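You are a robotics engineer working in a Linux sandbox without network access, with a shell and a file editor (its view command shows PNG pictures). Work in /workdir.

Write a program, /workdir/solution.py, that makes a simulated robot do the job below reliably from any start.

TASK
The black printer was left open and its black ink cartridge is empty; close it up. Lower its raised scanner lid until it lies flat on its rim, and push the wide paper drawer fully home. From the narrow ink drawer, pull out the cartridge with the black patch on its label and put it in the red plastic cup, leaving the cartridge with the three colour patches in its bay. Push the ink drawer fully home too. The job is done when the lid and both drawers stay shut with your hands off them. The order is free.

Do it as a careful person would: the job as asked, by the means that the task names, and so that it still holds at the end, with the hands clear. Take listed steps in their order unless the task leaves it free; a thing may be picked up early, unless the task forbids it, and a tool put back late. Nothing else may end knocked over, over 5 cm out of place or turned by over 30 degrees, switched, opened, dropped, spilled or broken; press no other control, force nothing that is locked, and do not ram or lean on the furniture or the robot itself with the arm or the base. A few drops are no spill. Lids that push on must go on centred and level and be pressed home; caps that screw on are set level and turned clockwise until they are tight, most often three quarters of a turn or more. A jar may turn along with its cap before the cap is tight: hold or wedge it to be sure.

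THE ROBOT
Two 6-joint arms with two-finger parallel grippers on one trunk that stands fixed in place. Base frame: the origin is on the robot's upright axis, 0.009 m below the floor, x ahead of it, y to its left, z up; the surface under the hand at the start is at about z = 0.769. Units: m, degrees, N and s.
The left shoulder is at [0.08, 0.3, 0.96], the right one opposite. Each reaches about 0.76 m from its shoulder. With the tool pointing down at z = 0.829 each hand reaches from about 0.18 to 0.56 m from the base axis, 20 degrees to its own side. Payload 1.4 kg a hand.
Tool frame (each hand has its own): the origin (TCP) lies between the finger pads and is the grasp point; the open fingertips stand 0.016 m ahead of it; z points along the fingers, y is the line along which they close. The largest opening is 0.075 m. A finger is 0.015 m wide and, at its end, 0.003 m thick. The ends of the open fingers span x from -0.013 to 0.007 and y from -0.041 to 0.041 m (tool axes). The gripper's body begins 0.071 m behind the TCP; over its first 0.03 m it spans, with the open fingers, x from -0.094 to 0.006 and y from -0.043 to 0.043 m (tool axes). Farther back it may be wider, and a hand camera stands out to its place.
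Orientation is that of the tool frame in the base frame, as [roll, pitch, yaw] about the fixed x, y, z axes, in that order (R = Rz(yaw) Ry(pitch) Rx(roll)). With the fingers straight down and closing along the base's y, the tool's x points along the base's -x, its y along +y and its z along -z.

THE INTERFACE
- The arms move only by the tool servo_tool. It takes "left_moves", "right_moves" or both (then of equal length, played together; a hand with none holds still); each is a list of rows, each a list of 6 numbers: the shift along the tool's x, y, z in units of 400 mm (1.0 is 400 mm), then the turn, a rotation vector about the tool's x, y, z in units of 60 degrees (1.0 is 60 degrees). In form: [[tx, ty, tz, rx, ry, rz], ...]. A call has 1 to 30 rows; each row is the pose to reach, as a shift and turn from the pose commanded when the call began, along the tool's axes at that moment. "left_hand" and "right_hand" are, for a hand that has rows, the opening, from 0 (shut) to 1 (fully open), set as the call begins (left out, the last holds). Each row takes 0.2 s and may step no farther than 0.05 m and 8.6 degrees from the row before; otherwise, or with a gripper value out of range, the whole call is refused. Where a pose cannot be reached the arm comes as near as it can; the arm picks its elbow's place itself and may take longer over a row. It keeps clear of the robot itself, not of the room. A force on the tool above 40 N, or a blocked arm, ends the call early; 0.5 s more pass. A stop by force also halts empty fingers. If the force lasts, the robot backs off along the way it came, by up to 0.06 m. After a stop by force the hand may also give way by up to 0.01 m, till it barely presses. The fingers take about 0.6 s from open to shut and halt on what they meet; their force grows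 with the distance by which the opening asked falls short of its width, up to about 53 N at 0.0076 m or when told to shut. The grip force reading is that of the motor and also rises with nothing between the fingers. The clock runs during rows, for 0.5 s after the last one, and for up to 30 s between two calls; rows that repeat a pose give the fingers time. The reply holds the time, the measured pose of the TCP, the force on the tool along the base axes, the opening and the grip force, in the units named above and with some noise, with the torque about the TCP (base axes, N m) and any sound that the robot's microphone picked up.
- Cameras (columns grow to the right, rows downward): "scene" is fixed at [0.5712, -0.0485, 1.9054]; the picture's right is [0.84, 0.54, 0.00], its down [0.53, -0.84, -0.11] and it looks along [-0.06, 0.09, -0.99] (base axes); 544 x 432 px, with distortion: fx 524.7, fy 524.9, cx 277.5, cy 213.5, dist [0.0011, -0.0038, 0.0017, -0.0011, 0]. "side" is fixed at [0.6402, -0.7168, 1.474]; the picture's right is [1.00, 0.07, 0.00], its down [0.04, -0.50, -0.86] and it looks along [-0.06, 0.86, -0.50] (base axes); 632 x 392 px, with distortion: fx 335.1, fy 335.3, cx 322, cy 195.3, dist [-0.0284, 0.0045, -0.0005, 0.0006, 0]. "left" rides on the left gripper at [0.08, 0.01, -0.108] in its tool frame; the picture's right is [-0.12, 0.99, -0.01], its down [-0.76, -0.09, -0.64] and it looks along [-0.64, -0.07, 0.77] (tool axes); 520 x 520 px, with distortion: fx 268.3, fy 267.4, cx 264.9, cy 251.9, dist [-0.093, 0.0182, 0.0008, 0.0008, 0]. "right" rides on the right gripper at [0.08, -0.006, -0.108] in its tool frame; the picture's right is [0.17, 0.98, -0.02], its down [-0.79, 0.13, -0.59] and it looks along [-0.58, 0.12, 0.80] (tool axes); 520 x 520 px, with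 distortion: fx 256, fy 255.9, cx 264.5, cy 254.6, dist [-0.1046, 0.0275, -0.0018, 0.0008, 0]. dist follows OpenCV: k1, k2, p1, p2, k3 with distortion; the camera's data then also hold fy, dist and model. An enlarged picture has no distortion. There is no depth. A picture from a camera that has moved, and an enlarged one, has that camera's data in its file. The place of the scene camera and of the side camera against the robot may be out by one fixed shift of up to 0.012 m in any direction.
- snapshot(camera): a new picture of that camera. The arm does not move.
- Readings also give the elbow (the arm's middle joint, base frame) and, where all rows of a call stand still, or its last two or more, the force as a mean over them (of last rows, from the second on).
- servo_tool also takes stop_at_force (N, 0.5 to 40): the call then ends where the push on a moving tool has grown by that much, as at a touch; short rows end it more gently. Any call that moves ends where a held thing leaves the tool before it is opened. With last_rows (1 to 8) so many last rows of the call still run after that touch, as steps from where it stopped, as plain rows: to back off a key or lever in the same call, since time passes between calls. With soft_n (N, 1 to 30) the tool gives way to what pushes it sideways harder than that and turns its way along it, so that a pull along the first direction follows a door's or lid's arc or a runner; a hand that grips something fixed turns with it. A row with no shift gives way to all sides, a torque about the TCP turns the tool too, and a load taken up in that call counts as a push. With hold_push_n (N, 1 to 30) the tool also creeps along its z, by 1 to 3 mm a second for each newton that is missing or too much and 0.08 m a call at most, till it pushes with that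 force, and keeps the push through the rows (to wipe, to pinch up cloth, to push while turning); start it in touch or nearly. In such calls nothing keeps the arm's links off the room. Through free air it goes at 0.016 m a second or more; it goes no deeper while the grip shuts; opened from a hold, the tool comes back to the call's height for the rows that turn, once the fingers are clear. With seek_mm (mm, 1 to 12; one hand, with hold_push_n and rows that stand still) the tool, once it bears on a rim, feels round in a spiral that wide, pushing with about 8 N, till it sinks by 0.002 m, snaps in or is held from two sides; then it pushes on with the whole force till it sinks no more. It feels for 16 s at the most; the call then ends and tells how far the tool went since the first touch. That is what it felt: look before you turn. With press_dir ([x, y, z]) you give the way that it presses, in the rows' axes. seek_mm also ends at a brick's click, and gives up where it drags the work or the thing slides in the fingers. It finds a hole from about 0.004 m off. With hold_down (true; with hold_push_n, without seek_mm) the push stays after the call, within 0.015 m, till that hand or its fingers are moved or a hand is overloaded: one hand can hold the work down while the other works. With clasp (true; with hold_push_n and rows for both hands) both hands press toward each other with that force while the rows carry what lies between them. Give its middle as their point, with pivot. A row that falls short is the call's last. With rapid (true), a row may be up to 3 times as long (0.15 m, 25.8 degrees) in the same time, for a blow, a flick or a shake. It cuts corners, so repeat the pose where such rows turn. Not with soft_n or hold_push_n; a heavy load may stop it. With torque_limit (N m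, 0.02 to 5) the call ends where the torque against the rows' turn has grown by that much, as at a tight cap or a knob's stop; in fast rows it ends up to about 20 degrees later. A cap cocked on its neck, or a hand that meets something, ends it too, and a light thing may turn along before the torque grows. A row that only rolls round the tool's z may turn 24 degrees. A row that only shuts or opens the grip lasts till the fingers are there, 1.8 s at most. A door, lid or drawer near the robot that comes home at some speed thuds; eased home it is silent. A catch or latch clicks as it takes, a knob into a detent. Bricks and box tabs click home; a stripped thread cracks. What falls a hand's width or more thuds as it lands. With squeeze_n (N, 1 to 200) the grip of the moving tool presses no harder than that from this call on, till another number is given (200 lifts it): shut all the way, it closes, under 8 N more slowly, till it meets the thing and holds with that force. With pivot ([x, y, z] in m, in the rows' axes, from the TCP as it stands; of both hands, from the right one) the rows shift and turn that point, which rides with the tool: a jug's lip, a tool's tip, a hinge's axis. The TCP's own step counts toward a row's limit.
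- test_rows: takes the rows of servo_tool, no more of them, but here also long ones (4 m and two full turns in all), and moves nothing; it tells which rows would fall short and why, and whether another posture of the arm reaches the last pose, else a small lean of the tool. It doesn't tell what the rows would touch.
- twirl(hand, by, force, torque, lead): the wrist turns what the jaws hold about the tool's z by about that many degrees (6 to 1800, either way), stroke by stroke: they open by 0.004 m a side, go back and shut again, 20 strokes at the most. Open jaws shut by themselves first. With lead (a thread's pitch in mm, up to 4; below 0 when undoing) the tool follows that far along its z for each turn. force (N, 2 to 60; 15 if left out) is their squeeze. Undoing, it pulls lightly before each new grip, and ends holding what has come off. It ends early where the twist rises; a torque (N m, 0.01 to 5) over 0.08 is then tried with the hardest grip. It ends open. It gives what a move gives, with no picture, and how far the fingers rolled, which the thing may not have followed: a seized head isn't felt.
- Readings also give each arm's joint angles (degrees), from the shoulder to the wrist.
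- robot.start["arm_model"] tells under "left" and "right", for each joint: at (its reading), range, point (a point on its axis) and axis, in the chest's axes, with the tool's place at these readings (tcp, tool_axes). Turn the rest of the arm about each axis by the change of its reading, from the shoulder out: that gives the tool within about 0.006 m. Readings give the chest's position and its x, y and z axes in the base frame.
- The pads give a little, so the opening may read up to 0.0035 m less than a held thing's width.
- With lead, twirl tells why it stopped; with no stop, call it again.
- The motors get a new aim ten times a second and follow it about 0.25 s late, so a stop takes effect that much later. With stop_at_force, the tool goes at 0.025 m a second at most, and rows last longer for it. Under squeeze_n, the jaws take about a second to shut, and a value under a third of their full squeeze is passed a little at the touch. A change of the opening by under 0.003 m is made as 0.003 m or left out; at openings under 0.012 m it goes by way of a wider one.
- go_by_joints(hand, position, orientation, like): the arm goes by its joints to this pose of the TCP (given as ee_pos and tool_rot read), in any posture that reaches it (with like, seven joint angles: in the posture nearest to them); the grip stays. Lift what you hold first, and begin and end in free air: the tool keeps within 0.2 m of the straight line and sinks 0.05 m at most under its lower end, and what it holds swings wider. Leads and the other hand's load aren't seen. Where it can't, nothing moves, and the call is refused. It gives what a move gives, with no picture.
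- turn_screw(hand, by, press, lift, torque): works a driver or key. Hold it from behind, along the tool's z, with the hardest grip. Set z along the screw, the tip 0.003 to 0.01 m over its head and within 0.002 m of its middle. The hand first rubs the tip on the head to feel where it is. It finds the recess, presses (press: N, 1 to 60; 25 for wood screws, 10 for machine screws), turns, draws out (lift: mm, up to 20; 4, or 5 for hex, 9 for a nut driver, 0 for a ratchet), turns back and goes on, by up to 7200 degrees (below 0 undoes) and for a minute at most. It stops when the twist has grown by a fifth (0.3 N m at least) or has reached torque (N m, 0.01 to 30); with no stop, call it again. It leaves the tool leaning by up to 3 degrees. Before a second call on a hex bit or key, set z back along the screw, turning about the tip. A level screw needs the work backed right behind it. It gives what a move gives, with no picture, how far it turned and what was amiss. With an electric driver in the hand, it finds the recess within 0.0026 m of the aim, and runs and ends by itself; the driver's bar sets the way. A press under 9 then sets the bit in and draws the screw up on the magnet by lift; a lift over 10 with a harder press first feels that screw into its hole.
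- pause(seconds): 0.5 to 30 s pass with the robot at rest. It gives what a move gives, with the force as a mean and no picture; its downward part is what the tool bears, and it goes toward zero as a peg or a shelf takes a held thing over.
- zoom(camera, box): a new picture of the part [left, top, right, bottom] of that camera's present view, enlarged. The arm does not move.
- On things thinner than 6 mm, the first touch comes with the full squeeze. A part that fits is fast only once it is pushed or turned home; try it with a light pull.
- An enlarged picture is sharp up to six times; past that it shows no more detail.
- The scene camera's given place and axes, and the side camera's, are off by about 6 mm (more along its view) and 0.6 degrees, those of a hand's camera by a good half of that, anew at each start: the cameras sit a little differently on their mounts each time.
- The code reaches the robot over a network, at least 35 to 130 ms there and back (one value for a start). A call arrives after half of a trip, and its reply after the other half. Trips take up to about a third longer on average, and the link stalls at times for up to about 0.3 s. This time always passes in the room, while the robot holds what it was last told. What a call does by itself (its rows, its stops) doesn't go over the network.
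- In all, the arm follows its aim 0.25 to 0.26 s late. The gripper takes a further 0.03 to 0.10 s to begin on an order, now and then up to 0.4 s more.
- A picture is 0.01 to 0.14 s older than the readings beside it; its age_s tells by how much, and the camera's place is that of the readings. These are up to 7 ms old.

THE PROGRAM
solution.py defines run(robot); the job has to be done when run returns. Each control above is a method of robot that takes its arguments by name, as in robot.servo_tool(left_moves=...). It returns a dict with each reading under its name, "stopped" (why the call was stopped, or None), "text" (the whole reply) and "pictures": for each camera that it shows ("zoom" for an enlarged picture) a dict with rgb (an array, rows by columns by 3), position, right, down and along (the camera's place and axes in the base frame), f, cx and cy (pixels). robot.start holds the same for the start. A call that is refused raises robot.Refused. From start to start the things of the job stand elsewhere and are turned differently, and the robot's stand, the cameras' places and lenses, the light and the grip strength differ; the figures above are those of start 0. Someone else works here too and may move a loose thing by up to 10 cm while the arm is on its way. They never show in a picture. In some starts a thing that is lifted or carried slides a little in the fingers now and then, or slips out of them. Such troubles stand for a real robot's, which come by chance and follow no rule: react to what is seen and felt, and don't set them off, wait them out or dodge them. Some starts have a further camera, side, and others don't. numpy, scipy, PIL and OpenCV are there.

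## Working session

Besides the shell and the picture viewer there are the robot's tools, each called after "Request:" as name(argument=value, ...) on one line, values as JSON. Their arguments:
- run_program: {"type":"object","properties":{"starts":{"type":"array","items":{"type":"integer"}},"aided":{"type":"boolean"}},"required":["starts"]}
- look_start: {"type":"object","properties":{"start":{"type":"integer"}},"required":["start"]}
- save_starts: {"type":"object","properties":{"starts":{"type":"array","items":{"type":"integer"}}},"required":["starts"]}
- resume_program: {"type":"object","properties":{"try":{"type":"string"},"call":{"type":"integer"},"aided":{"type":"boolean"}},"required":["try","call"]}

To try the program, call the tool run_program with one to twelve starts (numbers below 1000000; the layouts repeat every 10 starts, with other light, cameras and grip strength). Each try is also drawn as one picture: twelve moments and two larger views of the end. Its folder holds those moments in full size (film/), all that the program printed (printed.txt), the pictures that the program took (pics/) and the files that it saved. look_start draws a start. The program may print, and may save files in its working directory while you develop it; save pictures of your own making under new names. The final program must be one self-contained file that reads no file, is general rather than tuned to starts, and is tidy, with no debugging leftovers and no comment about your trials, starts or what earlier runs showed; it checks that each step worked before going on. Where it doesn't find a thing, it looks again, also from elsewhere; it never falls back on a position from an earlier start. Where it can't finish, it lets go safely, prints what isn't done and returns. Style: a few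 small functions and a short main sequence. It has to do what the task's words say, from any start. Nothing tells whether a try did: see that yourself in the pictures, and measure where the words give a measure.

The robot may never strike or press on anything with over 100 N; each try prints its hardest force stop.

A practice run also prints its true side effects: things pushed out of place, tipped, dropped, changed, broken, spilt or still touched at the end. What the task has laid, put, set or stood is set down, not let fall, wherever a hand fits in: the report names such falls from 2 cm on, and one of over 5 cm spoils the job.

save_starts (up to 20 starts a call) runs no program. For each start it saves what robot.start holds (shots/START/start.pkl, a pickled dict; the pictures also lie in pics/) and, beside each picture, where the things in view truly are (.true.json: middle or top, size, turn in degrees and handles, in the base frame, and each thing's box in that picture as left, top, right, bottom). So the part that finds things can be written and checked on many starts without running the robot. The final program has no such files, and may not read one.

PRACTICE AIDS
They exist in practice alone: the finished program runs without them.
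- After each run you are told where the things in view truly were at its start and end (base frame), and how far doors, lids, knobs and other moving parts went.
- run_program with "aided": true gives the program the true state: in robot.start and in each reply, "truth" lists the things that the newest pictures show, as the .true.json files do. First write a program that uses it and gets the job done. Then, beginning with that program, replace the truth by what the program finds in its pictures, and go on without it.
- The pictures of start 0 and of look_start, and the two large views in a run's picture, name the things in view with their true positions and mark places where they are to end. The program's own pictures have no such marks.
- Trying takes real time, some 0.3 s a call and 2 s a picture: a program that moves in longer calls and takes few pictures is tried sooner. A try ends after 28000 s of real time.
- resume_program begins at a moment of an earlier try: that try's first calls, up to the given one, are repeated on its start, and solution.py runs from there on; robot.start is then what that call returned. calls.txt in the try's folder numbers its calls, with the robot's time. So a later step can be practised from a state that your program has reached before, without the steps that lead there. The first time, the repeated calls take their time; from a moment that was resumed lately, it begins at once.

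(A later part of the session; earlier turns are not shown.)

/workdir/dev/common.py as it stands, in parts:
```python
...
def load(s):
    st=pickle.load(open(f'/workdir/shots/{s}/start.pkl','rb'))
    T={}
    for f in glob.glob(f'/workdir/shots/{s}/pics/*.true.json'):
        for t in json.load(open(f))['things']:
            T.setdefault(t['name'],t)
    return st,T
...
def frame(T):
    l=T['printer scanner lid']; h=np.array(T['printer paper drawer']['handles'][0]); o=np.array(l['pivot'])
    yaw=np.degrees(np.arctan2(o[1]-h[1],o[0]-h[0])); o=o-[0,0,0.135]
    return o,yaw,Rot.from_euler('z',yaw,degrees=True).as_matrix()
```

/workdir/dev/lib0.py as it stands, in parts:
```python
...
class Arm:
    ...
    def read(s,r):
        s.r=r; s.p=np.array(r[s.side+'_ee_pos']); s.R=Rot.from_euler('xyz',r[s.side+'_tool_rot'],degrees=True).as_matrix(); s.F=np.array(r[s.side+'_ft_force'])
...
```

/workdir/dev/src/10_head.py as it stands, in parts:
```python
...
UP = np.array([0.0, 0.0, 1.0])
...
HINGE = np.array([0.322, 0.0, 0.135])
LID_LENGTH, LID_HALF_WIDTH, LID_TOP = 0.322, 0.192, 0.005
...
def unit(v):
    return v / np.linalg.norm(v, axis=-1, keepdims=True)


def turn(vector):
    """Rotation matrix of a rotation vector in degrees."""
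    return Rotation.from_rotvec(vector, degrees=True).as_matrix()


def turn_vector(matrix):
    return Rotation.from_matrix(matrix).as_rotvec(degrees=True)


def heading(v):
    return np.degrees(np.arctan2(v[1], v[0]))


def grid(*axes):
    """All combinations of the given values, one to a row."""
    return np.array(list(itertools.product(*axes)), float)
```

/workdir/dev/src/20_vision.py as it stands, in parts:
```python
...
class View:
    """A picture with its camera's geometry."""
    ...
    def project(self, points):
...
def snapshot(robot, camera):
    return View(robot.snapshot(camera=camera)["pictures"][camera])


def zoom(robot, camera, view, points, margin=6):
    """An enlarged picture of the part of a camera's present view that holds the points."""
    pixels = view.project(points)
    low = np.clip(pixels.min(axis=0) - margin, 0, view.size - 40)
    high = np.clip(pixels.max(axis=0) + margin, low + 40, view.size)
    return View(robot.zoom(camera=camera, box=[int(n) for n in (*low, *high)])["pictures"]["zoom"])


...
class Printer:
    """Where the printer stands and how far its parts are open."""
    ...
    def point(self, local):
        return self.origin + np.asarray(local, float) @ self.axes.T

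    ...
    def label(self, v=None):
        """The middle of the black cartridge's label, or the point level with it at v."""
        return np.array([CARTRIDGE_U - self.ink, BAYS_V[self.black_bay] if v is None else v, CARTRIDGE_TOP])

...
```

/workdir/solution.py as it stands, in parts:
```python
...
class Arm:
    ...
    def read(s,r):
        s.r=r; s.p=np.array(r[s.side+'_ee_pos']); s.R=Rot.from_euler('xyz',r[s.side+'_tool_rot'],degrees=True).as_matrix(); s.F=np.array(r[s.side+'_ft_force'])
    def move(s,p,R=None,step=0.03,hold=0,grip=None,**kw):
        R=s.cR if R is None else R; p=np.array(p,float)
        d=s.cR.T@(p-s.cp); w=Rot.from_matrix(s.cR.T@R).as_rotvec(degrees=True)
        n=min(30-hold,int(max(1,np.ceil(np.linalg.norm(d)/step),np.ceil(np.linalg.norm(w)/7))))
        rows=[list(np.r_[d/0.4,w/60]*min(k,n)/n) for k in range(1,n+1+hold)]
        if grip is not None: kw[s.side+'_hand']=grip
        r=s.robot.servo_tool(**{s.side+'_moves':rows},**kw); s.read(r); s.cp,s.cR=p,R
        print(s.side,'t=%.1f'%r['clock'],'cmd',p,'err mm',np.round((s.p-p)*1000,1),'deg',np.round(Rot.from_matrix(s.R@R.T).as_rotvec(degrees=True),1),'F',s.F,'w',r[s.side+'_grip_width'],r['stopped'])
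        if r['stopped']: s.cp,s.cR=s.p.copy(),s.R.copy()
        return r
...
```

View /workdir/tmp/a.png

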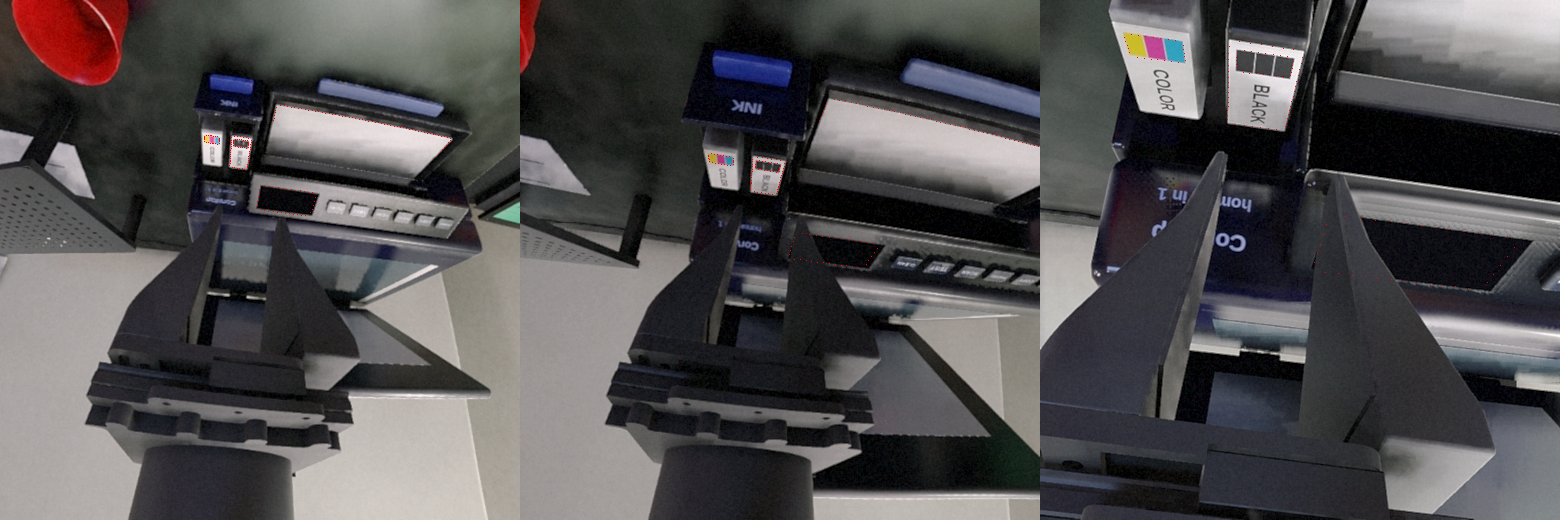

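```bash
cd /workdir/dev; cat > src/40_kin.py <<'E'

# ---------------------------------------------------------------- the arms' geometry

SHOULDERS = {"left": np.array([0.06, 0.3, 0.96]), "right": np.array([0.06, -0.3, 0.96])}
SHOULDER_OUT, UPPER_ARM, FOREARM, WRIST = 0.02, 0.264, 0.2523, 0.074
FOREARM_BEND = np.radians(13.77)
WRIST_TO_TCP = np.array([0.0441, 0.0, 0.1666])
JOINT_LOW = np.array([-140, -88, 20, -88, -88, -118])
JOINT_HIGH = np.array([140, 118, 172, 88, 88, 118])
JOINT_STIFFNESS = np.array([80, 80, 80, 12, 10, 10])  # N m / rad
JOINT_DRAG = np.array([0.2, 0.7, 0.5, 0.45, 0.3, 0.3])  # by which a moving joint trails its aim
TIP = np.array([0.0, 0.0, 0.016])
FULL_OPENING = 0.075
TRUNK = ((-0.06, -0.422, 0.835), (0.178, 0.422, 0.893))


def tool_axes(yaw, tilt, roll=0):
    """Fingers down, then leaning by tilt so that they point toward yaw, and rolled about themselves."""
    angles = np.stack(np.broadcast_arrays(yaw, 180 - np.asarray(tilt), roll), -1)
    return Rotation.from_euler("ZYZ", angles.reshape(-1, 3), degrees=True).as_matrix().reshape(*angles.shape, 3)


def skeleton(side, joints):
    """Shoulder, elbow, both wrist joints and the tool's axes for joint angles of shape (..., 6)."""
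    q = np.moveaxis(np.radians(joints), -1, 0)[..., None]
    out = np.cos(q[0]) * (1, 0, 0) + np.sin(q[0]) * (0, 1, 0)

    def lean(angle):
        return out * np.sin(angle) + UP * np.cos(angle)

    pitch = q[1] + q[2] + q[3]
    links = [SHOULDERS[side] + SHOULDER_OUT * out, UPPER_ARM * lean(q[1]),
             FOREARM * lean(q[1] + q[2] - FOREARM_BEND), WRIST * lean(pitch)]
    z = lean(pitch) * np.cos(q[4]) + np.cross(UP, out) * np.sin(q[4])
    x = lean(pitch + np.pi / 2)
    x = x * np.cos(q[5]) + np.cross(z, x) * np.sin(q[5])
    return (*np.cumsum(links, axis=0), np.stack([x, np.cross(z, x), z], -1))


def forward(side, joints):
    *_, wrist, axes = skeleton(side, joints)
    return wrist + axes @ WRIST_TO_TCP, axes


def inverse(side, place, axes):
    """Joint angles for tool poses; NaN where they are too far."""
    wrist = place - axes @ WRIST_TO_TCP - SHOULDERS[side]
    out = unit(wrist * (1, 1, 0))
    x, y, z = np.moveaxis(axes, -1, 0)
    dip = np.arctan2(-z[..., 2], np.sum(z * out, -1))
    back = out * np.sin(dip)[..., None] + UP * np.cos(dip)[..., None]
    r = np.sum(wrist * out, -1) - SHOULDER_OUT - WRIST * np.cos(dip)
    h = wrist[..., 2] + WRIST * np.sin(dip)
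    span = np.hypot(r, h)
    with np.errstate(invalid="ignore"):
        lift = np.arctan2(r, h) - np.arccos((UPPER_ARM ** 2 + span ** 2 - FOREARM ** 2) / (2 * UPPER_ARM * span))
        bend = np.arccos((span ** 2 - UPPER_ARM ** 2 - FOREARM ** 2) / (2 * UPPER_ARM * FOREARM)) + FOREARM_BEND
    return np.degrees(np.stack([np.arctan2(out[..., 1], out[..., 0]), lift, bend, dip + np.pi / 2 - lift - bend,
                                np.arcsin(np.clip(np.cross(out, z)[..., 2], -1, 1)),
                                np.arctan2(np.sum(y * back, -1), -np.sum(x * back, -1))], -1))


def levers(side, joints, point):
    """How a point of the tool moves with each joint, in m / rad: shape (6, 3)."""
    place, axes = forward(side, joints + np.vstack([np.zeros(6), np.degrees(1e-4) * np.eye(6)]))
    moved = place + axes @ point
    return (moved[1:] - moved[0]) / 1e-4


def joint_room(joints):
    """Degrees left to the nearest joint's end; negative for a pose out of reach."""
    return np.nan_to_num(np.minimum(joints - JOINT_LOW, JOINT_HIGH - joints), nan=-99).min(axis=-1)


def hand_balls(opening):
    """Balls (x, y, z, radius) in the tool frame that cover the hand but for its fingertips."""
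    balls = [(0.088, y, -0.116, 0.02) for y in (-0.01, 0.01)] + [(x, 0, -0.122, 0.012) for x in (0.01, 0.035, 0.06)]
    balls += [(-0.044, 0, z, 0.032) for z in (-0.11, -0.14, -0.167)]
    balls += [(x, y, -0.088, 0.012) for x, y in grid((-0.083, -0.044, -0.005), (-0.034, 0, 0.034))]
    for z, back in ((-0.014, -0.03), (-0.029, -0.043), (-0.044, -0.06), (-0.056, -0.08), (-0.066, -0.096)):
        outside = opening / 2 + min(0.003 + 0.3 * (TIP[2] - z), 0.024)
        balls += [(x, y, z, 0) for x, y in grid((back, back / 2, 0.007), (-outside, outside))]
    return np.array(balls)


def box_distance(points, box):
    beyond = np.maximum(np.array(box[0]) - points, points - np.array(box[1]))
    return np.linalg.norm(np.maximum(beyond, 0), axis=-1) + np.minimum(beyond.max(axis=-1), 0)


def post_distance(points, top, radius):
    beyond = np.stack([np.linalg.norm((points - top)[..., :2], axis=-1) - radius, points[..., 2] - top[2]], -1)
    return np.linalg.norm(np.maximum(beyond, 0), axis=-1) + np.minimum(beyond.max(axis=-1), 0)


def clearance(printer, cup, side, joints, opening):
    """How far the hand and forearm stay from the desk, printer, cup and trunk in each posture."""
    _, elbow, knuckle, wrist, axes = skeleton(side, joints)
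    balls = hand_balls(opening)
    hand = wrist[..., None, :] + (balls[:, :3] + WRIST_TO_TCP) @ np.swapaxes(axes, -1, -2)
    back = unit(np.cross(wrist - knuckle, np.cross(UP, wrist - SHOULDERS[side])))
    arm = [elbow + t * (knuckle - elbow) for t in (0.4, 0.6, 0.8, 1)] + [wrist + 0.055 * back]
    points = np.concatenate([hand, np.stack(arm, -2)], -2)
    radii = np.r_[balls[:, 3], np.full(len(arm), 0.038)]
    local = printer.local(points)
    boxes = [((0, -0.197, 0), (0.35, 0.197, 0.13)),
             ((-0.042, -0.124, 0.087), (0, 0.124, 0.1)),
             ((-0.03, -0.124, 0.087), (0, 0.124, 0.115)),
             ((-0.002 - printer.ink, -0.189, 0), (0, -0.125, 0.068)),
             ((-0.026 - printer.paper, -0.12, 0), (0, 0.12, 0.026))]
    lid = ((-LID_LENGTH, -LID_HALF_WIDTH, -0.008), (0, LID_HALF_WIDTH, LID_TOP))
    distances = [box_distance(local, box) for box in boxes]
    distances += [box_distance((local - HINGE) @ turn([0, printer.lid, 0]), lid), local[..., 2],
                  box_distance(points, TRUNK) - 0.005, post_distance(points, SHOULDERS[side] + 0.05 * UP, 0.07)]
    if cup is not None:
        distances.append(post_distance(points, cup.rim, cup.radius + 0.005))
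    return (np.min(distances, axis=0) - radii).min(axis=-1)

E
cat > t5.py <<'E'
from common import *
exec(''.join(open(f).read() for f in ['src/10_head.py','src/20_vision.py','src/40_kin.py']))
import types,time
def world(s):
    st,T=load(s); o,yaw,Q=frame(T); pr=Printer(o+Q@[-0.322,0,0],Q,T['printer ink drawer']['now'],0.08); pr.lid=T['printer scanner lid']['now']
    return pr,types.SimpleNamespace(rim=np.array(T['plastic cup']['centre'])+[0,0,0.034],radius=0.038),yaw
def ev(pr,cup,side,tips,axes,op):
    q=inverse(side,pr.point(tips)-axes@TIP,axes); room=joint_room(q)
    return room,np.nan_to_num(clearance(pr,cup,side,q,op),nan=-1),q
if __name__=='__main__':
  for s in range(10):
    pr,cup,yaw=world(s); print('---',s)
    for side in('left','right'):
        out=[]
        for t in (25,30,35,40,45):
            r,c,q=ev(pr,cup,side,pr.label()+[-0.012,0,-0.009],tool_axes(yaw,t),0.031); out.append('%d:%d/%d'%(t,r,c*1000))
        if r>-90: print(' grasp',side,*out)
    for side in('left','right'):
        G=grid((-0.095,0,0.095),range(-45,46,15),range(20,76,10),range(-90,91,30),(0,15,30)); v,y,t,ro,dt=G.T; rr=[];cc=[]
        for op,u,k in((0.08,-0.115,1),(0.08,-0.091,1),(0.04,-0.051,0.5),(0,-0.011,0)):
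            pr.paper=op; r,c,q=ev(pr,cup,side,np.c_[v*0+u-0.015*(v==0),v,v*0+0.016],tool_axes(yaw+y,t-dt*k,ro),0); rr.append(r);cc.append(c)
        r=np.min(rr,0);c=np.min(cc,0); sc=np.minimum(np.minimum(r/15,c/0.015),1)+0.5*np.cos(np.radians(y))*np.sin(np.radians(t))-dt*0.004
        for b in np.argsort(-sc)[:2]:
            if r[b]>0: print(' paper',side,G[b],round(r[b]),round(c[b]*1000),q[b].round())
E
python3 t5.py
```

```text
--- 0
 grasp left 25:-99/-1000 30:2/2 35:26/6 40:39/7 45:48/5
 grasp right 25:-99/-1000 30:-99/-1000 35:-99/-1000 40:21/7 45:35/5
 paper left [ 0.  0. 60. 90.  0.] 40 21 [-24.  53. 104. -35.  22.  77.]
 paper left [ 0.095  0.    60.    90.     0.   ] 31 16 [-12.  51. 110. -40.  11.  84.]
 paper right [ -0.095   0.     60.    -90.      0.   ] 9 11 [ 45.  87.  29.  13. -36. -65.]
 paper right [ -0.095   0.     60.    -90.     15.   ] 9 11 [ 45.  87.  29.  13. -36. -65.]
--- 1
 grasp left 25:48/-3 30:56/0 35:65/2 40:65/6 45:62/5
 grasp right 25:19/-3 30:33/0 35:43/2 40:52/6 45:58/5
 paper left [  0.  15.  60. -60.   0.] 16 16 [-20.  38. 133. -46.  31. -80.]
 paper left [ 0.  0. 50. 90.  0.] 26 23 [-26.  39. 124. -30.  20.  72.]
 paper right [  0.  15.  60. -60.   0.] 23 16 [ 57.  79.  43.   6. -34. -37.]
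 paper right [  0.  15.  60. -60.  15.] 23 16 [ 57.  79.  43.   6. -34. -37.]
--- 2
 grasp left 25:50/-3 30:59/0 35:68/2 40:70/6 45:68/5
 grasp right 25:-99/-1000 30:20/0 35:33/2 40:42/6 45:49/5
 paper left [  0.095   0.     60.    -90.      0.   ] 18 16 [  7.  46. 126. -51. -11. -84.]
 paper left [ 0.  0. 60. 90.  0.] 19 15 [-23.  45. 128. -52.  15.  81.]
 paper right [ -0.095   0.     60.    -90.      0.   ] 21 14 [ 53.  80.  41.  16. -47. -51.]
 paper right [ -0.095   0.     60.    -90.     15.   ] 21 14 [ 53.  80.  41.  16. -47. -51.]
--- 3
 grasp left 25:34/-1 30:44/2 35:51/5 40:58/7 45:55/5
 grasp right 25:53/-1 30:61/2 35:69/5 40:65/7 45:62/5
 paper left [ 0.  0. 50. 90.  0.] 38 23 [-40.  41. 116. -19.  30.  61.]
 paper left [ 0.  0. 60. 90. 15.] 41 21 [-42.  46. 122. -39.  36.  65.]
 paper right [  0.   0.  60. -90.   0.] 36 16 [ 57.  65.  73.  -3. -46. -54.]
 paper right [  0. -15.  60. -90.   0.] 17 19 [ 58.  81.  37.  33. -55. -34.]
--- 4
 grasp left 25:-99/-1000 30:6/-1 35:28/2 40:40/6 45:49/5
 grasp right 25:5/-3 30:26/-1 35:38/2 40:48/6 45:56/5
 paper left [ 0.  0. 60. 90.  0.] 36 21 [-29.  56. 104. -37.  20.  78.]
 paper left [  0.   0.  60. -90.   0.] 20 21 [-18.  53. 112. -45.  11. -96.]
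 paper right [  0.  15.  60. -60.   0.] 18 16 [ 47.  83.  38.   6. -32. -39.]
 paper right [ -0.095   0.     60.    -90.      0.   ] 38 14 [ 43.  74.  58.  -2. -40. -60.]
--- 5
 grasp left 25:37/2 30:32/6 35:28/9 40:23/7 45:19/5
 paper left [  0.095   0.     40.    -90.     30.   ] 19 0 [ 84.  16. 153. -24. -21. -63.]
 paper left [  0.095  15.     40.    -90.     30.   ] 13 0 [ 78.  13. 159. -32.  -8. -80.]
--- 6
 grasp left 25:-99/-1000 30:-99/-1000 35:19/9 40:34/7 45:45/5
 grasp right 25:-99/-1000 30:-99/-1000 35:20/9 40:33/7 45:43/5
 paper left [ 0.095  0.    60.    90.     0.   ] 32 16 [-14.  56. 100. -37.   6.  86.]
 paper left [  0.095   0.     60.    -90.      0.   ] 30 16 [ -3.  56. 101. -37.  -3. -88.]
 paper right [ -0.095   0.     60.    -90.      0.   ] 15 9 [ 42.  85.  35.  12. -41. -60.]
 paper right [ -0.095   0.     70.    -90.      0.   ] 26 8 [ 43.  84.  46. -11. -46. -68.]
--- 7
 grasp left 25:39/-3 30:49/-1 35:57/2 40:65/5 45:62/5
 grasp right 25:-99/-1000 30:15/-1 35:31/2 40:42/5 45:51/5
 paper left [ 0.  0. 60. 90.  0.] 27 21 [-26.  46. 123. -46.  24.  75.]
 paper left [ 0.095  0.    60.    90.     0.   ] 17 16 [-11.  44. 129. -53.  12.  83.]
 paper right [ -0.095   0.     60.    -90.      0.   ] 34 14 [ 51.  75.  54.   2. -40. -61.]
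 paper right [ -0.095   0.     60.    -90.     15.   ] 34 14 [ 51.  75.  54.   2. -40. -61.]
--- 8
 grasp left 25:37/2 30:32/6 35:27/9 40:22/7 45:17/5
 paper left [  0.   0.  40. -90.  30.] 14 12 [ 70.  16. 158. -32. -12. -75.]
 paper left [  0.095   0.     50.    -90.     30.   ] 22 11 [ 90.  28. 150. -40. -30. -62.]
--- 9
 grasp left 25:32/2 30:44/6 35:54/9 40:63/7 45:70/5
 paper left [  0.   0.  60. -90.   0.] 42 21 [ -5.  72.  62.  -6. -36. -65.]
 paper left [  0. -15.  60.  60.   0.] 15 16 [ -9.  65.  72.  -2. -44.  94.]
 paper right [ -0.095  45.     50.    -30.      0.   ] 10 -10 [ 39.  76.  40.  23. -30.  -1.]
 paper right [ 0. 45. 70. 60.  0.] 5 -16 [ 40.  88.  34.  -6. -39.  77.]
```

```bash
cd /workdir/dev; cat > t6.py <<'E'
from t5 import *
for s in (5,8):
    pr,cup,yaw=world(s); print('---',s,pr.local(np.array([0.178,0.422,0.835])));side='left'; pr.ink=0; pr.lid=0
    for v0 in (-0.1,-0.05,0,0.1):
        G=grid((v0,),range(-75,76,15),range(-10,76,5),range(-150,151,15)); v,y,t,ro=G.T; rr=[];cc=[]
        for op,u in((0.08,-0.108),(0.08,-0.091),(0.04,-0.051),(0,-0.011)):
            pr.paper=op; r,c,q=ev(pr,cup,side,np.c_[v*0+u-0.015*(abs(v)<0.07),v,v*0+0.015],tool_axes(yaw+y,t,ro),0); cc.append(np.where(r>6,c,-1))
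        cc=np.array(cc)
        for name,c in(('start',cc[0]),('first half',cc[:3].min(0)),('second half',cc[2:].min(0)),('end',cc[3]),('all',cc.min(0))):
            print(v0,name,[(G[b,1:].astype(int).tolist(),round(c[b]*1000)) for b in np.argsort(-c)[:3]])
E
python3 t6.py
```

```text
--- 5 [-0.159  -0.0073  0.067 ]
-0.1 start [([15, 40, -15], 22), ([0, 30, 135], 22), ([0, 25, 135], 22)]
-0.1 first half [([15, 25, 135], 15), ([0, 25, 135], 15), ([15, 30, 135], 14)]
-0.1 second half [([45, 40, 150], 11), ([30, 55, 105], 11), ([45, 45, 135], 9)]
-0.1 end [([0, 55, 105], 14), ([15, 55, 105], 13), ([15, 55, 90], 12)]
-0.1 all [([45, 40, 150], 9), ([30, 40, 150], 8), ([45, 35, 150], 7)]
-0.05 start [([60, 30, 15], 22), ([60, 35, 15], 21), ([60, 40, 15], 21)]
-0.05 first half [([45, 20, 150], 11), ([45, 15, 150], 10), ([60, 40, -150], 10)]
-0.05 second half [([15, 40, 135], 10), ([15, 35, 150], 6), ([30, 40, 150], 6)]
-0.05 end [([0, 45, 90], 18), ([15, 45, 120], 16), ([15, 50, 120], 14)]
-0.05 all [([30, 40, 135], 2), ([60, 40, -150], 1), ([30, 35, 135], 0)]
0 start [([-75, 45, -30], 16), ([-75, 50, -30], 14), ([75, 50, 30], 14)]
0 first half [([75, 40, -150], 6), ([75, 45, -150], 6), ([-75, 45, 150], 6)]
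0 second half [([-30, 45, -135], 5), ([-30, 40, -135], 4), ([30, 40, 135], 2)]
0 end [([-15, 45, -105], 12), ([15, 45, 105], 12), ([0, 40, 90], 11)]
0 all [([75, 45, -150], -6), ([-75, 45, 150], -6), ([75, 50, -150], -6)]
0.1 start [([0, 25, -135], 22), ([0, 20, -135], 22), ([15, 20, -105], 22)]
0.1 first half [([-15, 25, -135], 15), ([0, 25, -135], 15), ([-15, 30, -135], 14)]
0.1 second half [([-45, 40, -150], 11), ([-30, 55, -105], 10), ([-45, 45, -135], 10)]
0.1 end [([0, 55, -90], 14), ([-15, 55, -105], 13), ([-15, 65, -90], 13)]
0.1 all [([-45, 40, -150], 11), ([-45, 45, -135], 10), ([-30, 40, -150], 9)]
--- 8 [-0.1838 -0.0431  0.072 ]
-0.1 start [([-15, 20, 90], 21), ([15, 30, 150], 21), ([-15, 15, 105], 21)]
-0.1 first half [([15, 25, 135], 15), ([0, 25, 135], 15), ([15, 30, 135], 14)]
-0.1 second half [([45, 40, 150], 11), ([0, 50, 90], 10), ([30, 60, -60], 10)]
-0.1 end [([15, 55, 105], 13), ([0, 55, 75], 13), ([15, 55, 90], 12)]
-0.1 all [([45, 40, 150], 11), ([30, 40, 150], 9), ([45, 45, 135], 8)]
-0.05 start [([60, 45, 15], 20), ([-45, 0, 30], 19), ([-60, 0, 15], 19)]
-0.05 first half [([45, 25, 135], 10), ([45, 30, 135], 7), ([45, 30, 150], 7)]
-0.05 second half [([-30, 45, -135], 10), ([30, 45, 135], 10), ([15, 40, 120], 9)]
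-0.05 end [([0, 45, 90], 18), ([15, 50, 105], 16), ([15, 45, 120], 16)]
-0.05 all [([45, 70, 75], -2), ([45, 75, 75], -2), ([45, 55, 30], -4)]
0 start [([-30, 10, -135], 22), ([-45, 20, -150], 22), ([-45, 15, -150], 22)]
0 first half [([-30, 15, -150], 16), ([0, 15, -90], 15), ([-30, 15, -135], 14)]
0 second half [([-15, 45, -120], 11), ([-15, 40, -135], 10), ([-30, 45, -135], 10)]
0 end [([0, 45, -90], 18), ([0, 45, -105], 18), ([-30, 55, 60], 17)]
0 all [([-30, 40, -150], 3), ([-30, 45, -150], 1), ([-30, 35, -150], 1)]
0.1 start [([0, 40, 30], 23), ([-15, 45, 15], 23), ([-15, 45, 0], 23)]
0.1 first half [([-15, 25, -135], 15), ([-15, 45, 60], 15), ([0, 25, -135], 15)]
0.1 second half [([0, 55, -90], 16), ([0, 60, -75], 14), ([0, 55, -105], 14)]
0.1 end [([0, 55, -90], 16), ([0, 60, -90], 15), ([0, 65, -90], 14)]
0.1 all [([-45, 40, -150], 11), ([0, 50, -120], 11), ([-45, 45, -135], 10)]
```

```bash
cd /workdir/dev; cat > src/50_arm.py <<'E'

# ---------------------------------------------------------------- moving

class Arm:
    """One arm, steered in joint angles through servo_tool."""

    def __init__(self, robot, side):
        self.robot, self.side = robot, side
        self.read(robot.start)
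        self.aim = self.joints
        self.clicked = False

    def read(self, reply):
        self.place = np.array(reply[self.side + "_ee_pos"])
        self.axes = Rotation.from_euler("xyz", reply[self.side + "_tool_rot"], degrees=True).as_matrix()
        self.opening = reply[self.side + "_grip_width"]
        self.joints = inverse(self.side, self.place, self.axes)

    def play(self, waypoints, speed=0.2, rest=0, opening=None, **options):
        """Go through joint waypoints at a speed in m/s, then stand still for some rows."""
        path, last = [], self.aim
        for goal in waypoints:
            place, axes = forward(self.side, np.linspace(last, goal, 21))
            shift = np.linalg.norm(np.diff(place, axis=0), axis=1).max()
            angle = np.linalg.norm(turn_vector(axes[1:] @ np.swapaxes(axes[:-1], 1, 2)), axis=1).max()
            path += list(np.linspace(last, goal, int(20 * max(shift / 0.2, angle / 36) / speed) + 2)[1:])
            last = goal
        path += [last] * rest
        if opening is not None:
            options[self.side + "_hand"] = opening / FULL_OPENING
        for first in range(0, len(path), 30):
            part = np.array(path[first:first + 30])
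            (from_place, from_axes), (place, axes) = forward(self.side, self.aim), forward(self.side, part)
            rows = np.c_[(place - from_place) @ from_axes / 0.4, turn_vector(from_axes.T @ axes) / 60]
            reply = self.robot.servo_tool(**{self.side + "_moves": rows.tolist()}, **options)
            self.read(reply)
            self.clicked |= "click" in reply["text"]
            if reply["stopped"] or "out of reach" in reply["text"]:
                self.aim = self.joints
                return False
            self.aim = part[-1]
        return True


def plan(cost, low, high):
    """The parameters between low and high with the least cost, by a narrowing random search."""
    low, high = np.array(low, float), np.array(high, float)
    random = np.random.default_rng(0)
    tries = random.uniform(low, high, (120 * len(low), len(low)))
    for spread in (0.15, 0.1, 0.06, 0.03, 0):
        costs = cost(tries)
        best = tries[np.argsort(costs)[:12]]
        noise = random.normal(0, spread, (5 * len(low), *best.shape)) * (high - low)
        tries = np.vstack([best, *np.clip(best + noise, low, high)])
    return best[0], costs.min()

E
cat > dbg.py <<'E'

import pickle as _pk, contextlib as _cl
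np.set_printoptions(precision=4,suppress=True,linewidth=170)
LOG=[]
def truth_printer(truth):
    T={t['name']:t for t in truth}; l=T['printer scanner lid']; h=np.array(T['printer paper drawer']['handles'][0]); o=np.array(l['pivot'])
    Q=turn(UP*heading(o-h)); pr=Printer(o-Q@HINGE,Q,T['printer ink drawer']['now'],T['printer paper drawer']['now']); pr.lid=l['now']
    return T,pr
E
cat src/10_head.py src/20_vision.py src/40_kin.py src/50_arm.py dbg.py > ../solution.py; cat >> ../solution.py <<'E'
import types
def run(robot):
    T,pr=truth_printer(robot.start['truth']); yaw=heading(pr.axes[:,0])
    cup=types.SimpleNamespace(rim=np.array(T['plastic cup']['centre'])+[0,0,0.034],radius=0.038)
    rng=np.random.default_rng(1); out={'hand':[],'fing':[],'T':T}
    arms={s:Arm(robot,s) for s in('left','right')}
    READY=np.array([0,-10,115,40,0,0.])
    for s,a in arms.items():
        a.play([inverse(s,a.place+[-0.02,0,0.08],tool_axes(0,5)),READY],opening=0.031)
    for cam in('scene','side'):
        p=robot.snapshot(camera=cam)['pictures'][cam]; out[cam]=p
    for s,a in arms.items():
        N=30000; tips=rng.uniform([-0.2,-0.25,0.06],[-0.04,0.1,0.2],(N,3)); ang=rng.uniform([-30,20,-95],[30,60,95],(N,3))
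        ax=tool_axes(yaw+ang[:,0],ang[:,1],ang[:,2]); P=pr.point(tips); q=inverse(s,P,ax); ok=joint_room(q)>12
        v=View(robot.start['pictures'][s]); a0=Arm(robot,s)
        for f in pr.point([pr.label()+[0.02,0,0],pr.label(-0.18),[-0.07,-0.1,0.018],[-0.07,0.05,0.018]]):
            loc=np.einsum('nji,nj->ni',ax,f-P); uv=v.project(a0.place+loc@a0.axes.T); ok&=(uv[:,0]>30)&(uv[:,0]<490)&(uv[:,1]>30)&(uv[:,1]<200+0.5*abs(uv[:,0]-260))
        q=q[ok]
        if len(q): q=q[clearance(pr,cup,s,q,0.031)>0.025]
        if len(q)<3: continue
        a.play([[yaw,0,100,10,0,0.]],rest=2)
        for op in(0.031,0.05):
            a.play([],rest=2,opening=op)
            p=robot.snapshot(camera=s)['pictures'][s]; c=View(p).project(a.place+a.axes@[0,0,0]).astype(int)
            z=robot.zoom(camera=s,box=[int(n) for n in(*(c-85),*(c+85))])['pictures']['zoom']; out['fing'].append((s,a.place,a.axes,a.opening,p,z))
        a.play([READY],opening=0.031); n=0
        for g in q:
            if clearance(pr,cup,s,np.linspace(a.aim,g,25),0.031).min()<0.022: continue
            a.play([g],rest=3); p=robot.snapshot(camera=s)['pictures'][s]; out['hand'].append((s,a.place,a.axes,a.joints,a.aim,p)); n+=1
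            if n>=10 and clearance(pr,cup,s,np.linspace(a.aim,READY,25),0.031).min()>0.02: break
        a.play([READY])
    _pk.dump(out,open('log.pkl','wb'))
E
```

```text
(no output)
```

Request:
run_program(starts=[21,33,25], aided=true)

```text
start 21: the program ran to its end; ended at 78 s after 62 calls; force stops 0; side effects: none; picture: runs/006_start21/film.png
truly, at the start (base frame, m): printer scanner lid middle [0.735, 0.192, 0.979], turned to 28.5 degrees (shut 0.0, open 70.0); printer paper drawer middle [0.616, 0.189, 0.775], slid to 0.08 (shut 0.0, open 0.29); black ink cartridge middle [0.519, 0.046, 0.808], turned -89.0 degrees; plastic cup middle [0.396, -0.27, 0.799], turned 66.0 degrees; printer ink drawer middle [0.523, 0.031, 0.797], slid to 0.0932 (shut 0.0, open 0.1); printer power key middle [0.532, 0.3, 0.872], slid to -0.0 (shut 0.0, open 0.003); printer copy key middle [0.532, 0.272, 0.872], slid to -0.0 (shut 0.0, open 0.003); printer photo key middle [0.533, 0.244, 0.872], slid to -0.0 (shut 0.0, open 0.003); printer scan key middle [0.534, 0.216, 0.872], slid to -0.0 (shut 0.0, open 0.003); printer test page key middle [0.534, 0.188, 0.872], slid to -0.0 (shut 0.0, open 0.003); printer head clean key middle [0.535, 0.16, 0.872], slid to -0.0 (shut 0.0, open 0.003); power adapter middle [0.344, 0.439, 0.686], turned 155.0 degrees; stack of copy paper middle [0.624, 0.19, 0.779], turned -89.0 degrees; statement envelope middle [0.651, -0.36, 0.766], turned -52.0 degrees; black tape roll middle [0.452, 0.524, 0.688], turned -177.0 degrees; printer output tray middle [0.678, 0.191, 0.8], slid to 0.0 (shut 0.0, open 0.15)
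truly, at the end (base frame, m): printer scanner lid middle [0.735, 0.192, 0.979], turned to 28.5 degrees (shut 0.0, open 70.0); printer paper drawer middle [0.616, 0.189, 0.775], slid to 0.08 (shut 0.0, open 0.29); black ink cartridge middle [0.519, 0.046, 0.808], turned -89.0 degrees; plastic cup middle [0.396, -0.27, 0.799], turned 66.0 degrees; printer ink drawer middle [0.523, 0.031, 0.797], slid to 0.0932 (shut 0.0, open 0.1); printer power key middle [0.532, 0.3, 0.872], slid to -0.0 (shut 0.0, open 0.003); printer copy key middle [0.532, 0.272, 0.872], slid to -0.0 (shut 0.0, open 0.003); printer photo key middle [0.533, 0.244, 0.872], slid to -0.0 (shut 0.0, open 0.003); printer scan key middle [0.534, 0.216, 0.872], slid to -0.0 (shut 0.0, open 0.003); printer test page key middle [0.534, 0.188, 0.872], slid to -0.0 (shut 0.0, open 0.003); printer head clean key middle [0.535, 0.16, 0.872], slid to -0.0 (shut 0.0, open 0.003); stack of copy paper middle [0.624, 0.19, 0.779], turned -89.0 degrees; statement envelope middle [0.651, -0.36, 0.766], turned -52.0 degrees; perforated monitor riser middle [0.721, -0.347, 0.819], turned -102.0 degrees; colour ink cartridge middle [0.519, 0.015, 0.808], turned -89.0 degrees; printer output tray middle [0.678, 0.191, 0.8], slid to 0.0 (shut 0.0, open 0.15)
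truly, parts that move: printer scanner lid turns from 0 (shut) to 70 (open) degrees: 28.5 at the start, 28.5 to 28.5 on the way, 28.5 at the end; printer paper drawer slides from 0 (shut) to 290 (open) mm: 80 at the start, 80 to 80 on the way, 80 at the end; printer ink drawer slides from 0 (shut) to 100 (open) mm: 93.2 at the start, 93.2 to 93.2 on the way, 93.2 at the end; printer power key slides from 0 (shut) to 3 (open) mm: -0 at the start, -0 to -0 on the way, -0 at the end; printer copy key slides from 0 (shut) to 3 (open) mm: -0 at the start, -0 to -0 on the way, -0 at the end; printer photo key slides from 0 (shut) to 3 (open) mm: -0 at the start, -0 to -0 on the way, -0 at the end; printer scan key slides from 0 (shut) to 3 (open) mm: -0 at the start, -0 to -0 on the way, -0 at the end; printer test page key slides from 0 (shut) to 3 (open) mm: -0 at the start, -0 to -0 on the way, -0 at the end

start 33: the program ran to its end; ended at 75 s after 62 calls; force stops 0; side effects: none; picture: runs/006_start33/film.png
truly, at the start (base frame, m): printer scanner lid middle [0.704, 0.101, 0.976], turned to 27.1 degrees (shut 0.0, open 70.0); printer paper drawer middle [0.587, 0.098, 0.776], slid to 0.08 (shut 0.0, open 0.29); black ink cartridge middle [0.487, -0.046, 0.809], turned 92.0 degrees; plastic cup middle [0.318, -0.129, 0.8], turned 23.0 degrees; printer ink drawer middle [0.492, -0.061, 0.798], slid to 0.0961 (shut 0.0, open 0.1); printer power key middle [0.502, 0.208, 0.873], slid to -0.0 (shut 0.0, open 0.003); printer copy key middle [0.503, 0.18, 0.873], slid to -0.0 (shut 0.0, open 0.003); printer photo key middle [0.503, 0.152, 0.873], slid to -0.0 (shut 0.0, open 0.003); printer scan key middle [0.504, 0.124, 0.873], slid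 to -0.0 (shut 0.0, open 0.003); power adapter middle [0.298, 0.364, 0.709], turned -110.0 degrees; printer test page key middle [0.505, 0.096, 0.873], slid to -0.0 (shut 0.0, open 0.003); black tape roll middle [0.421, 0.432, 0.688], turned 3.0 degrees; colour ink cartridge middle [0.488, -0.077, 0.809], turned -88.0 degrees; printer head clean key middle [0.506, 0.068, 0.873], slid to -0.0 (shut 0.0, open 0.003); statement envelope middle [0.61, -0.434, 0.767], turned -131.0 degrees; stack of copy paper middle [0.594, 0.098, 0.78], turned -88.0 degrees
truly, at the end (base frame, m): printer scanner lid middle [0.704, 0.101, 0.976], turned to 27.1 degrees (shut 0.0, open 70.0); printer paper drawer middle [0.587, 0.098, 0.776], slid to 0.08 (shut 0.0, open 0.29); black ink cartridge middle [0.487, -0.046, 0.809], turned 92.0 degrees; plastic cup middle [0.318, -0.129, 0.8], turned 23.0 degrees; printer ink drawer middle [0.492, -0.061, 0.798], slid to 0.0961 (shut 0.0, open 0.1); printer power key middle [0.502, 0.208, 0.873], slid to -0.0 (shut 0.0, open 0.003); printer copy key middle [0.503, 0.18, 0.873], slid to -0.0 (shut 0.0, open 0.003); printer photo key middle [0.503, 0.152, 0.873], slid to -0.0 (shut 0.0, open 0.003); printer scan key middle [0.504, 0.124, 0.873], slid to -0.0 (shut 0.0, open 0.003); printer test page key middle [0.505, 0.096, 0.873], slid to -0.0 (shut 0.0, open 0.003); printer head clean key middle [0.506, 0.068, 0.873], slid to -0.0 (shut 0.0, open 0.003); power adapter middle [0.298, 0.364, 0.709], turned -110.0 degrees; colour ink cartridge middle [0.488, -0.077, 0.809], turned -88.0 degrees; black tape roll middle [0.421, 0.432, 0.688], turned 3.0 degrees; statement envelope middle [0.61, -0.434, 0.767], turned -131.0 degrees; stack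 of copy paper middle [0.594, 0.098, 0.78], turned -88.0 degrees
truly, parts that move: printer scanner lid turns from 0 (shut) to 70 (open) degrees: 27.1 at the start, 27.1 to 27.1 on the way, 27.1 at the end; printer paper drawer slides from 0 (shut) to 290 (open) mm: 80 at the start, 80 to 80 on the way, 80 at the end; printer ink drawer slides from 0 (shut) to 100 (open) mm: 96.1 at the start, 96.1 to 96.1 on the way, 96.1 at the end; printer power key slides from 0 (shut) to 3 (open) mm: -0 at the start, -0 to -0 on the way, -0 at the end; printer copy key slides from 0 (shut) to 3 (open) mm: -0 at the start, -0 to -0 on the way, -0 at the end; printer photo key slides from 0 (shut) to 3 (open) mm: -0 at the start, -0 to -0 on the way, -0 at the end; printer scan key slides from 0 (shut) to 3 (open) mm: -0 at the start, -0 to -0 on the way, -0 at the end; printer test page key slides from 0 (shut) to 3 (open) mm: -0 at the start, -0 to -0 on the way, -0 at the end

start 25: the program ran to its end; ended at 76 s after 62 calls; force stops 0; side effects: none; picture: runs/006_start25/film.png
truly, at the start (base frame, m): printer scanner lid middle [0.397, 0.694, 0.999], turned to 35.5 degrees (shut 0.0, open 70.0); printer paper drawer middle [0.313, 0.594, 0.778], slid to 0.08 (shut 0.0, open 0.29); black ink cartridge middle [0.352, 0.421, 0.811], turned 140.0 degrees; plastic cup middle [0.371, 0.232, 0.803], turned -121.0 degrees; printer ink drawer middle [0.367, 0.415, 0.8], slid to 0.1 (shut 0.0, open 0.1); colour ink cartridge middle [0.376, 0.401, 0.811], turned -40.0 degrees; printer head clean key middle [0.282, 0.514, 0.875], slid to -0.0 (shut 0.0, open 0.003); printer test page key middle [0.261, 0.532, 0.875], slid to -0.0 (shut 0.0,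 open 0.003); printer scan key middle [0.239, 0.55, 0.875], slid to -0.0 (shut 0.0, open 0.003); printer photo key middle [0.218, 0.568, 0.875], slid to -0.0 (shut 0.0, open 0.003); stack of copy paper middle [0.319, 0.6, 0.782], turned -40.0 degrees; printer copy key middle [0.197, 0.586, 0.875], slid to -0.0 (shut 0.0, open 0.003); printer output tray middle [0.354, 0.642, 0.803], slid to 0.0 (shut 0.0, open 0.15); desk pencil drawer middle [0.656, 0.119, 0.698], slid to 0.0 (shut 0.0, open 0.28); printer power key middle [0.175, 0.604, 0.875], slid to -0.0 (shut 0.0, open 0.003); printer middle [0.369, 0.66, 0.832], turned -40.0 degrees
truly, at the end (base frame, m): printer scanner lid middle [0.425, 0.726, 1.039], turned to 56.2 degrees (shut 0.0, open 70.0); printer paper drawer middle [0.313, 0.594, 0.778], slid to 0.08 (shut 0.0, open 0.29); black ink cartridge middle [0.352, 0.421, 0.811], turned 140.0 degrees; plastic cup middle [0.371, 0.232, 0.803], turned -121.0 degrees; printer ink drawer middle [0.367, 0.415, 0.8], slid to 0.1 (shut 0.0, open 0.1); colour ink cartridge middle [0.376, 0.401, 0.811], turned -40.0 degrees; printer head clean key middle [0.282, 0.514, 0.875], slid to -0.0 (shut 0.0, open 0.003); printer test page key middle [0.261, 0.532, 0.875], slid to -0.0 (shut 0.0, open 0.003); printer scan key middle [0.239, 0.55, 0.875], slid to -0.0 (shut 0.0, open 0.003); printer photo key middle [0.218, 0.568, 0.875], slid to -0.0 (shut 0.0, open 0.003); printer copy key middle [0.197, 0.586, 0.875], slid to -0.0 (shut 0.0, open 0.003); stack of copy paper middle [0.319, 0.6, 0.782], turned -40.0 degrees; printer power key middle [0.175, 0.604, 0.875], slid to -0.0 (shut 0.0, open 0.003); printer output tray middle [0.354, 0.642, 0.803], slid to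 0.0 (shut 0.0, open 0.15); printer middle [0.369, 0.66, 0.832], turned -40.0 degrees; perforated monitor riser middle [0.791, 0.294, 0.82], turned -57.0 degrees
truly, parts that move: printer scanner lid turns from 0 (shut) to 70 (open) degrees: 35.5 at the start, 35.5 to 56.2 on the way, 56.2 at the end; printer paper drawer slides from 0 (shut) to 290 (open) mm: 80 at the start, 80 to 80 on the way, 80 at the end; printer ink drawer slides from 0 (shut) to 100 (open) mm: 100 at the start, 100 to 100 on the way, 100 at the end; printer head clean key slides from 0 (shut) to 3 (open) mm: -0 at the start, -0 to -0 on the way, -0 at the end; printer test page key slides from 0 (shut) to 3 (open) mm: -0 at the start, -0 to -0 on the way, -0 at the end; printer scan key slides from 0 (shut) to 3 (open) mm: -0 at the start, -0 to -0 on the way, -0 at the end; printer photo key slides from 0 (shut) to 3 (open) mm: -0 at the start, -0 to -0 on the way, -0 at the end; printer copy key slides from 0 (shut) to 3 (open) mm: -0 at the start, -0 to -0 on the way, -0 at the end
```

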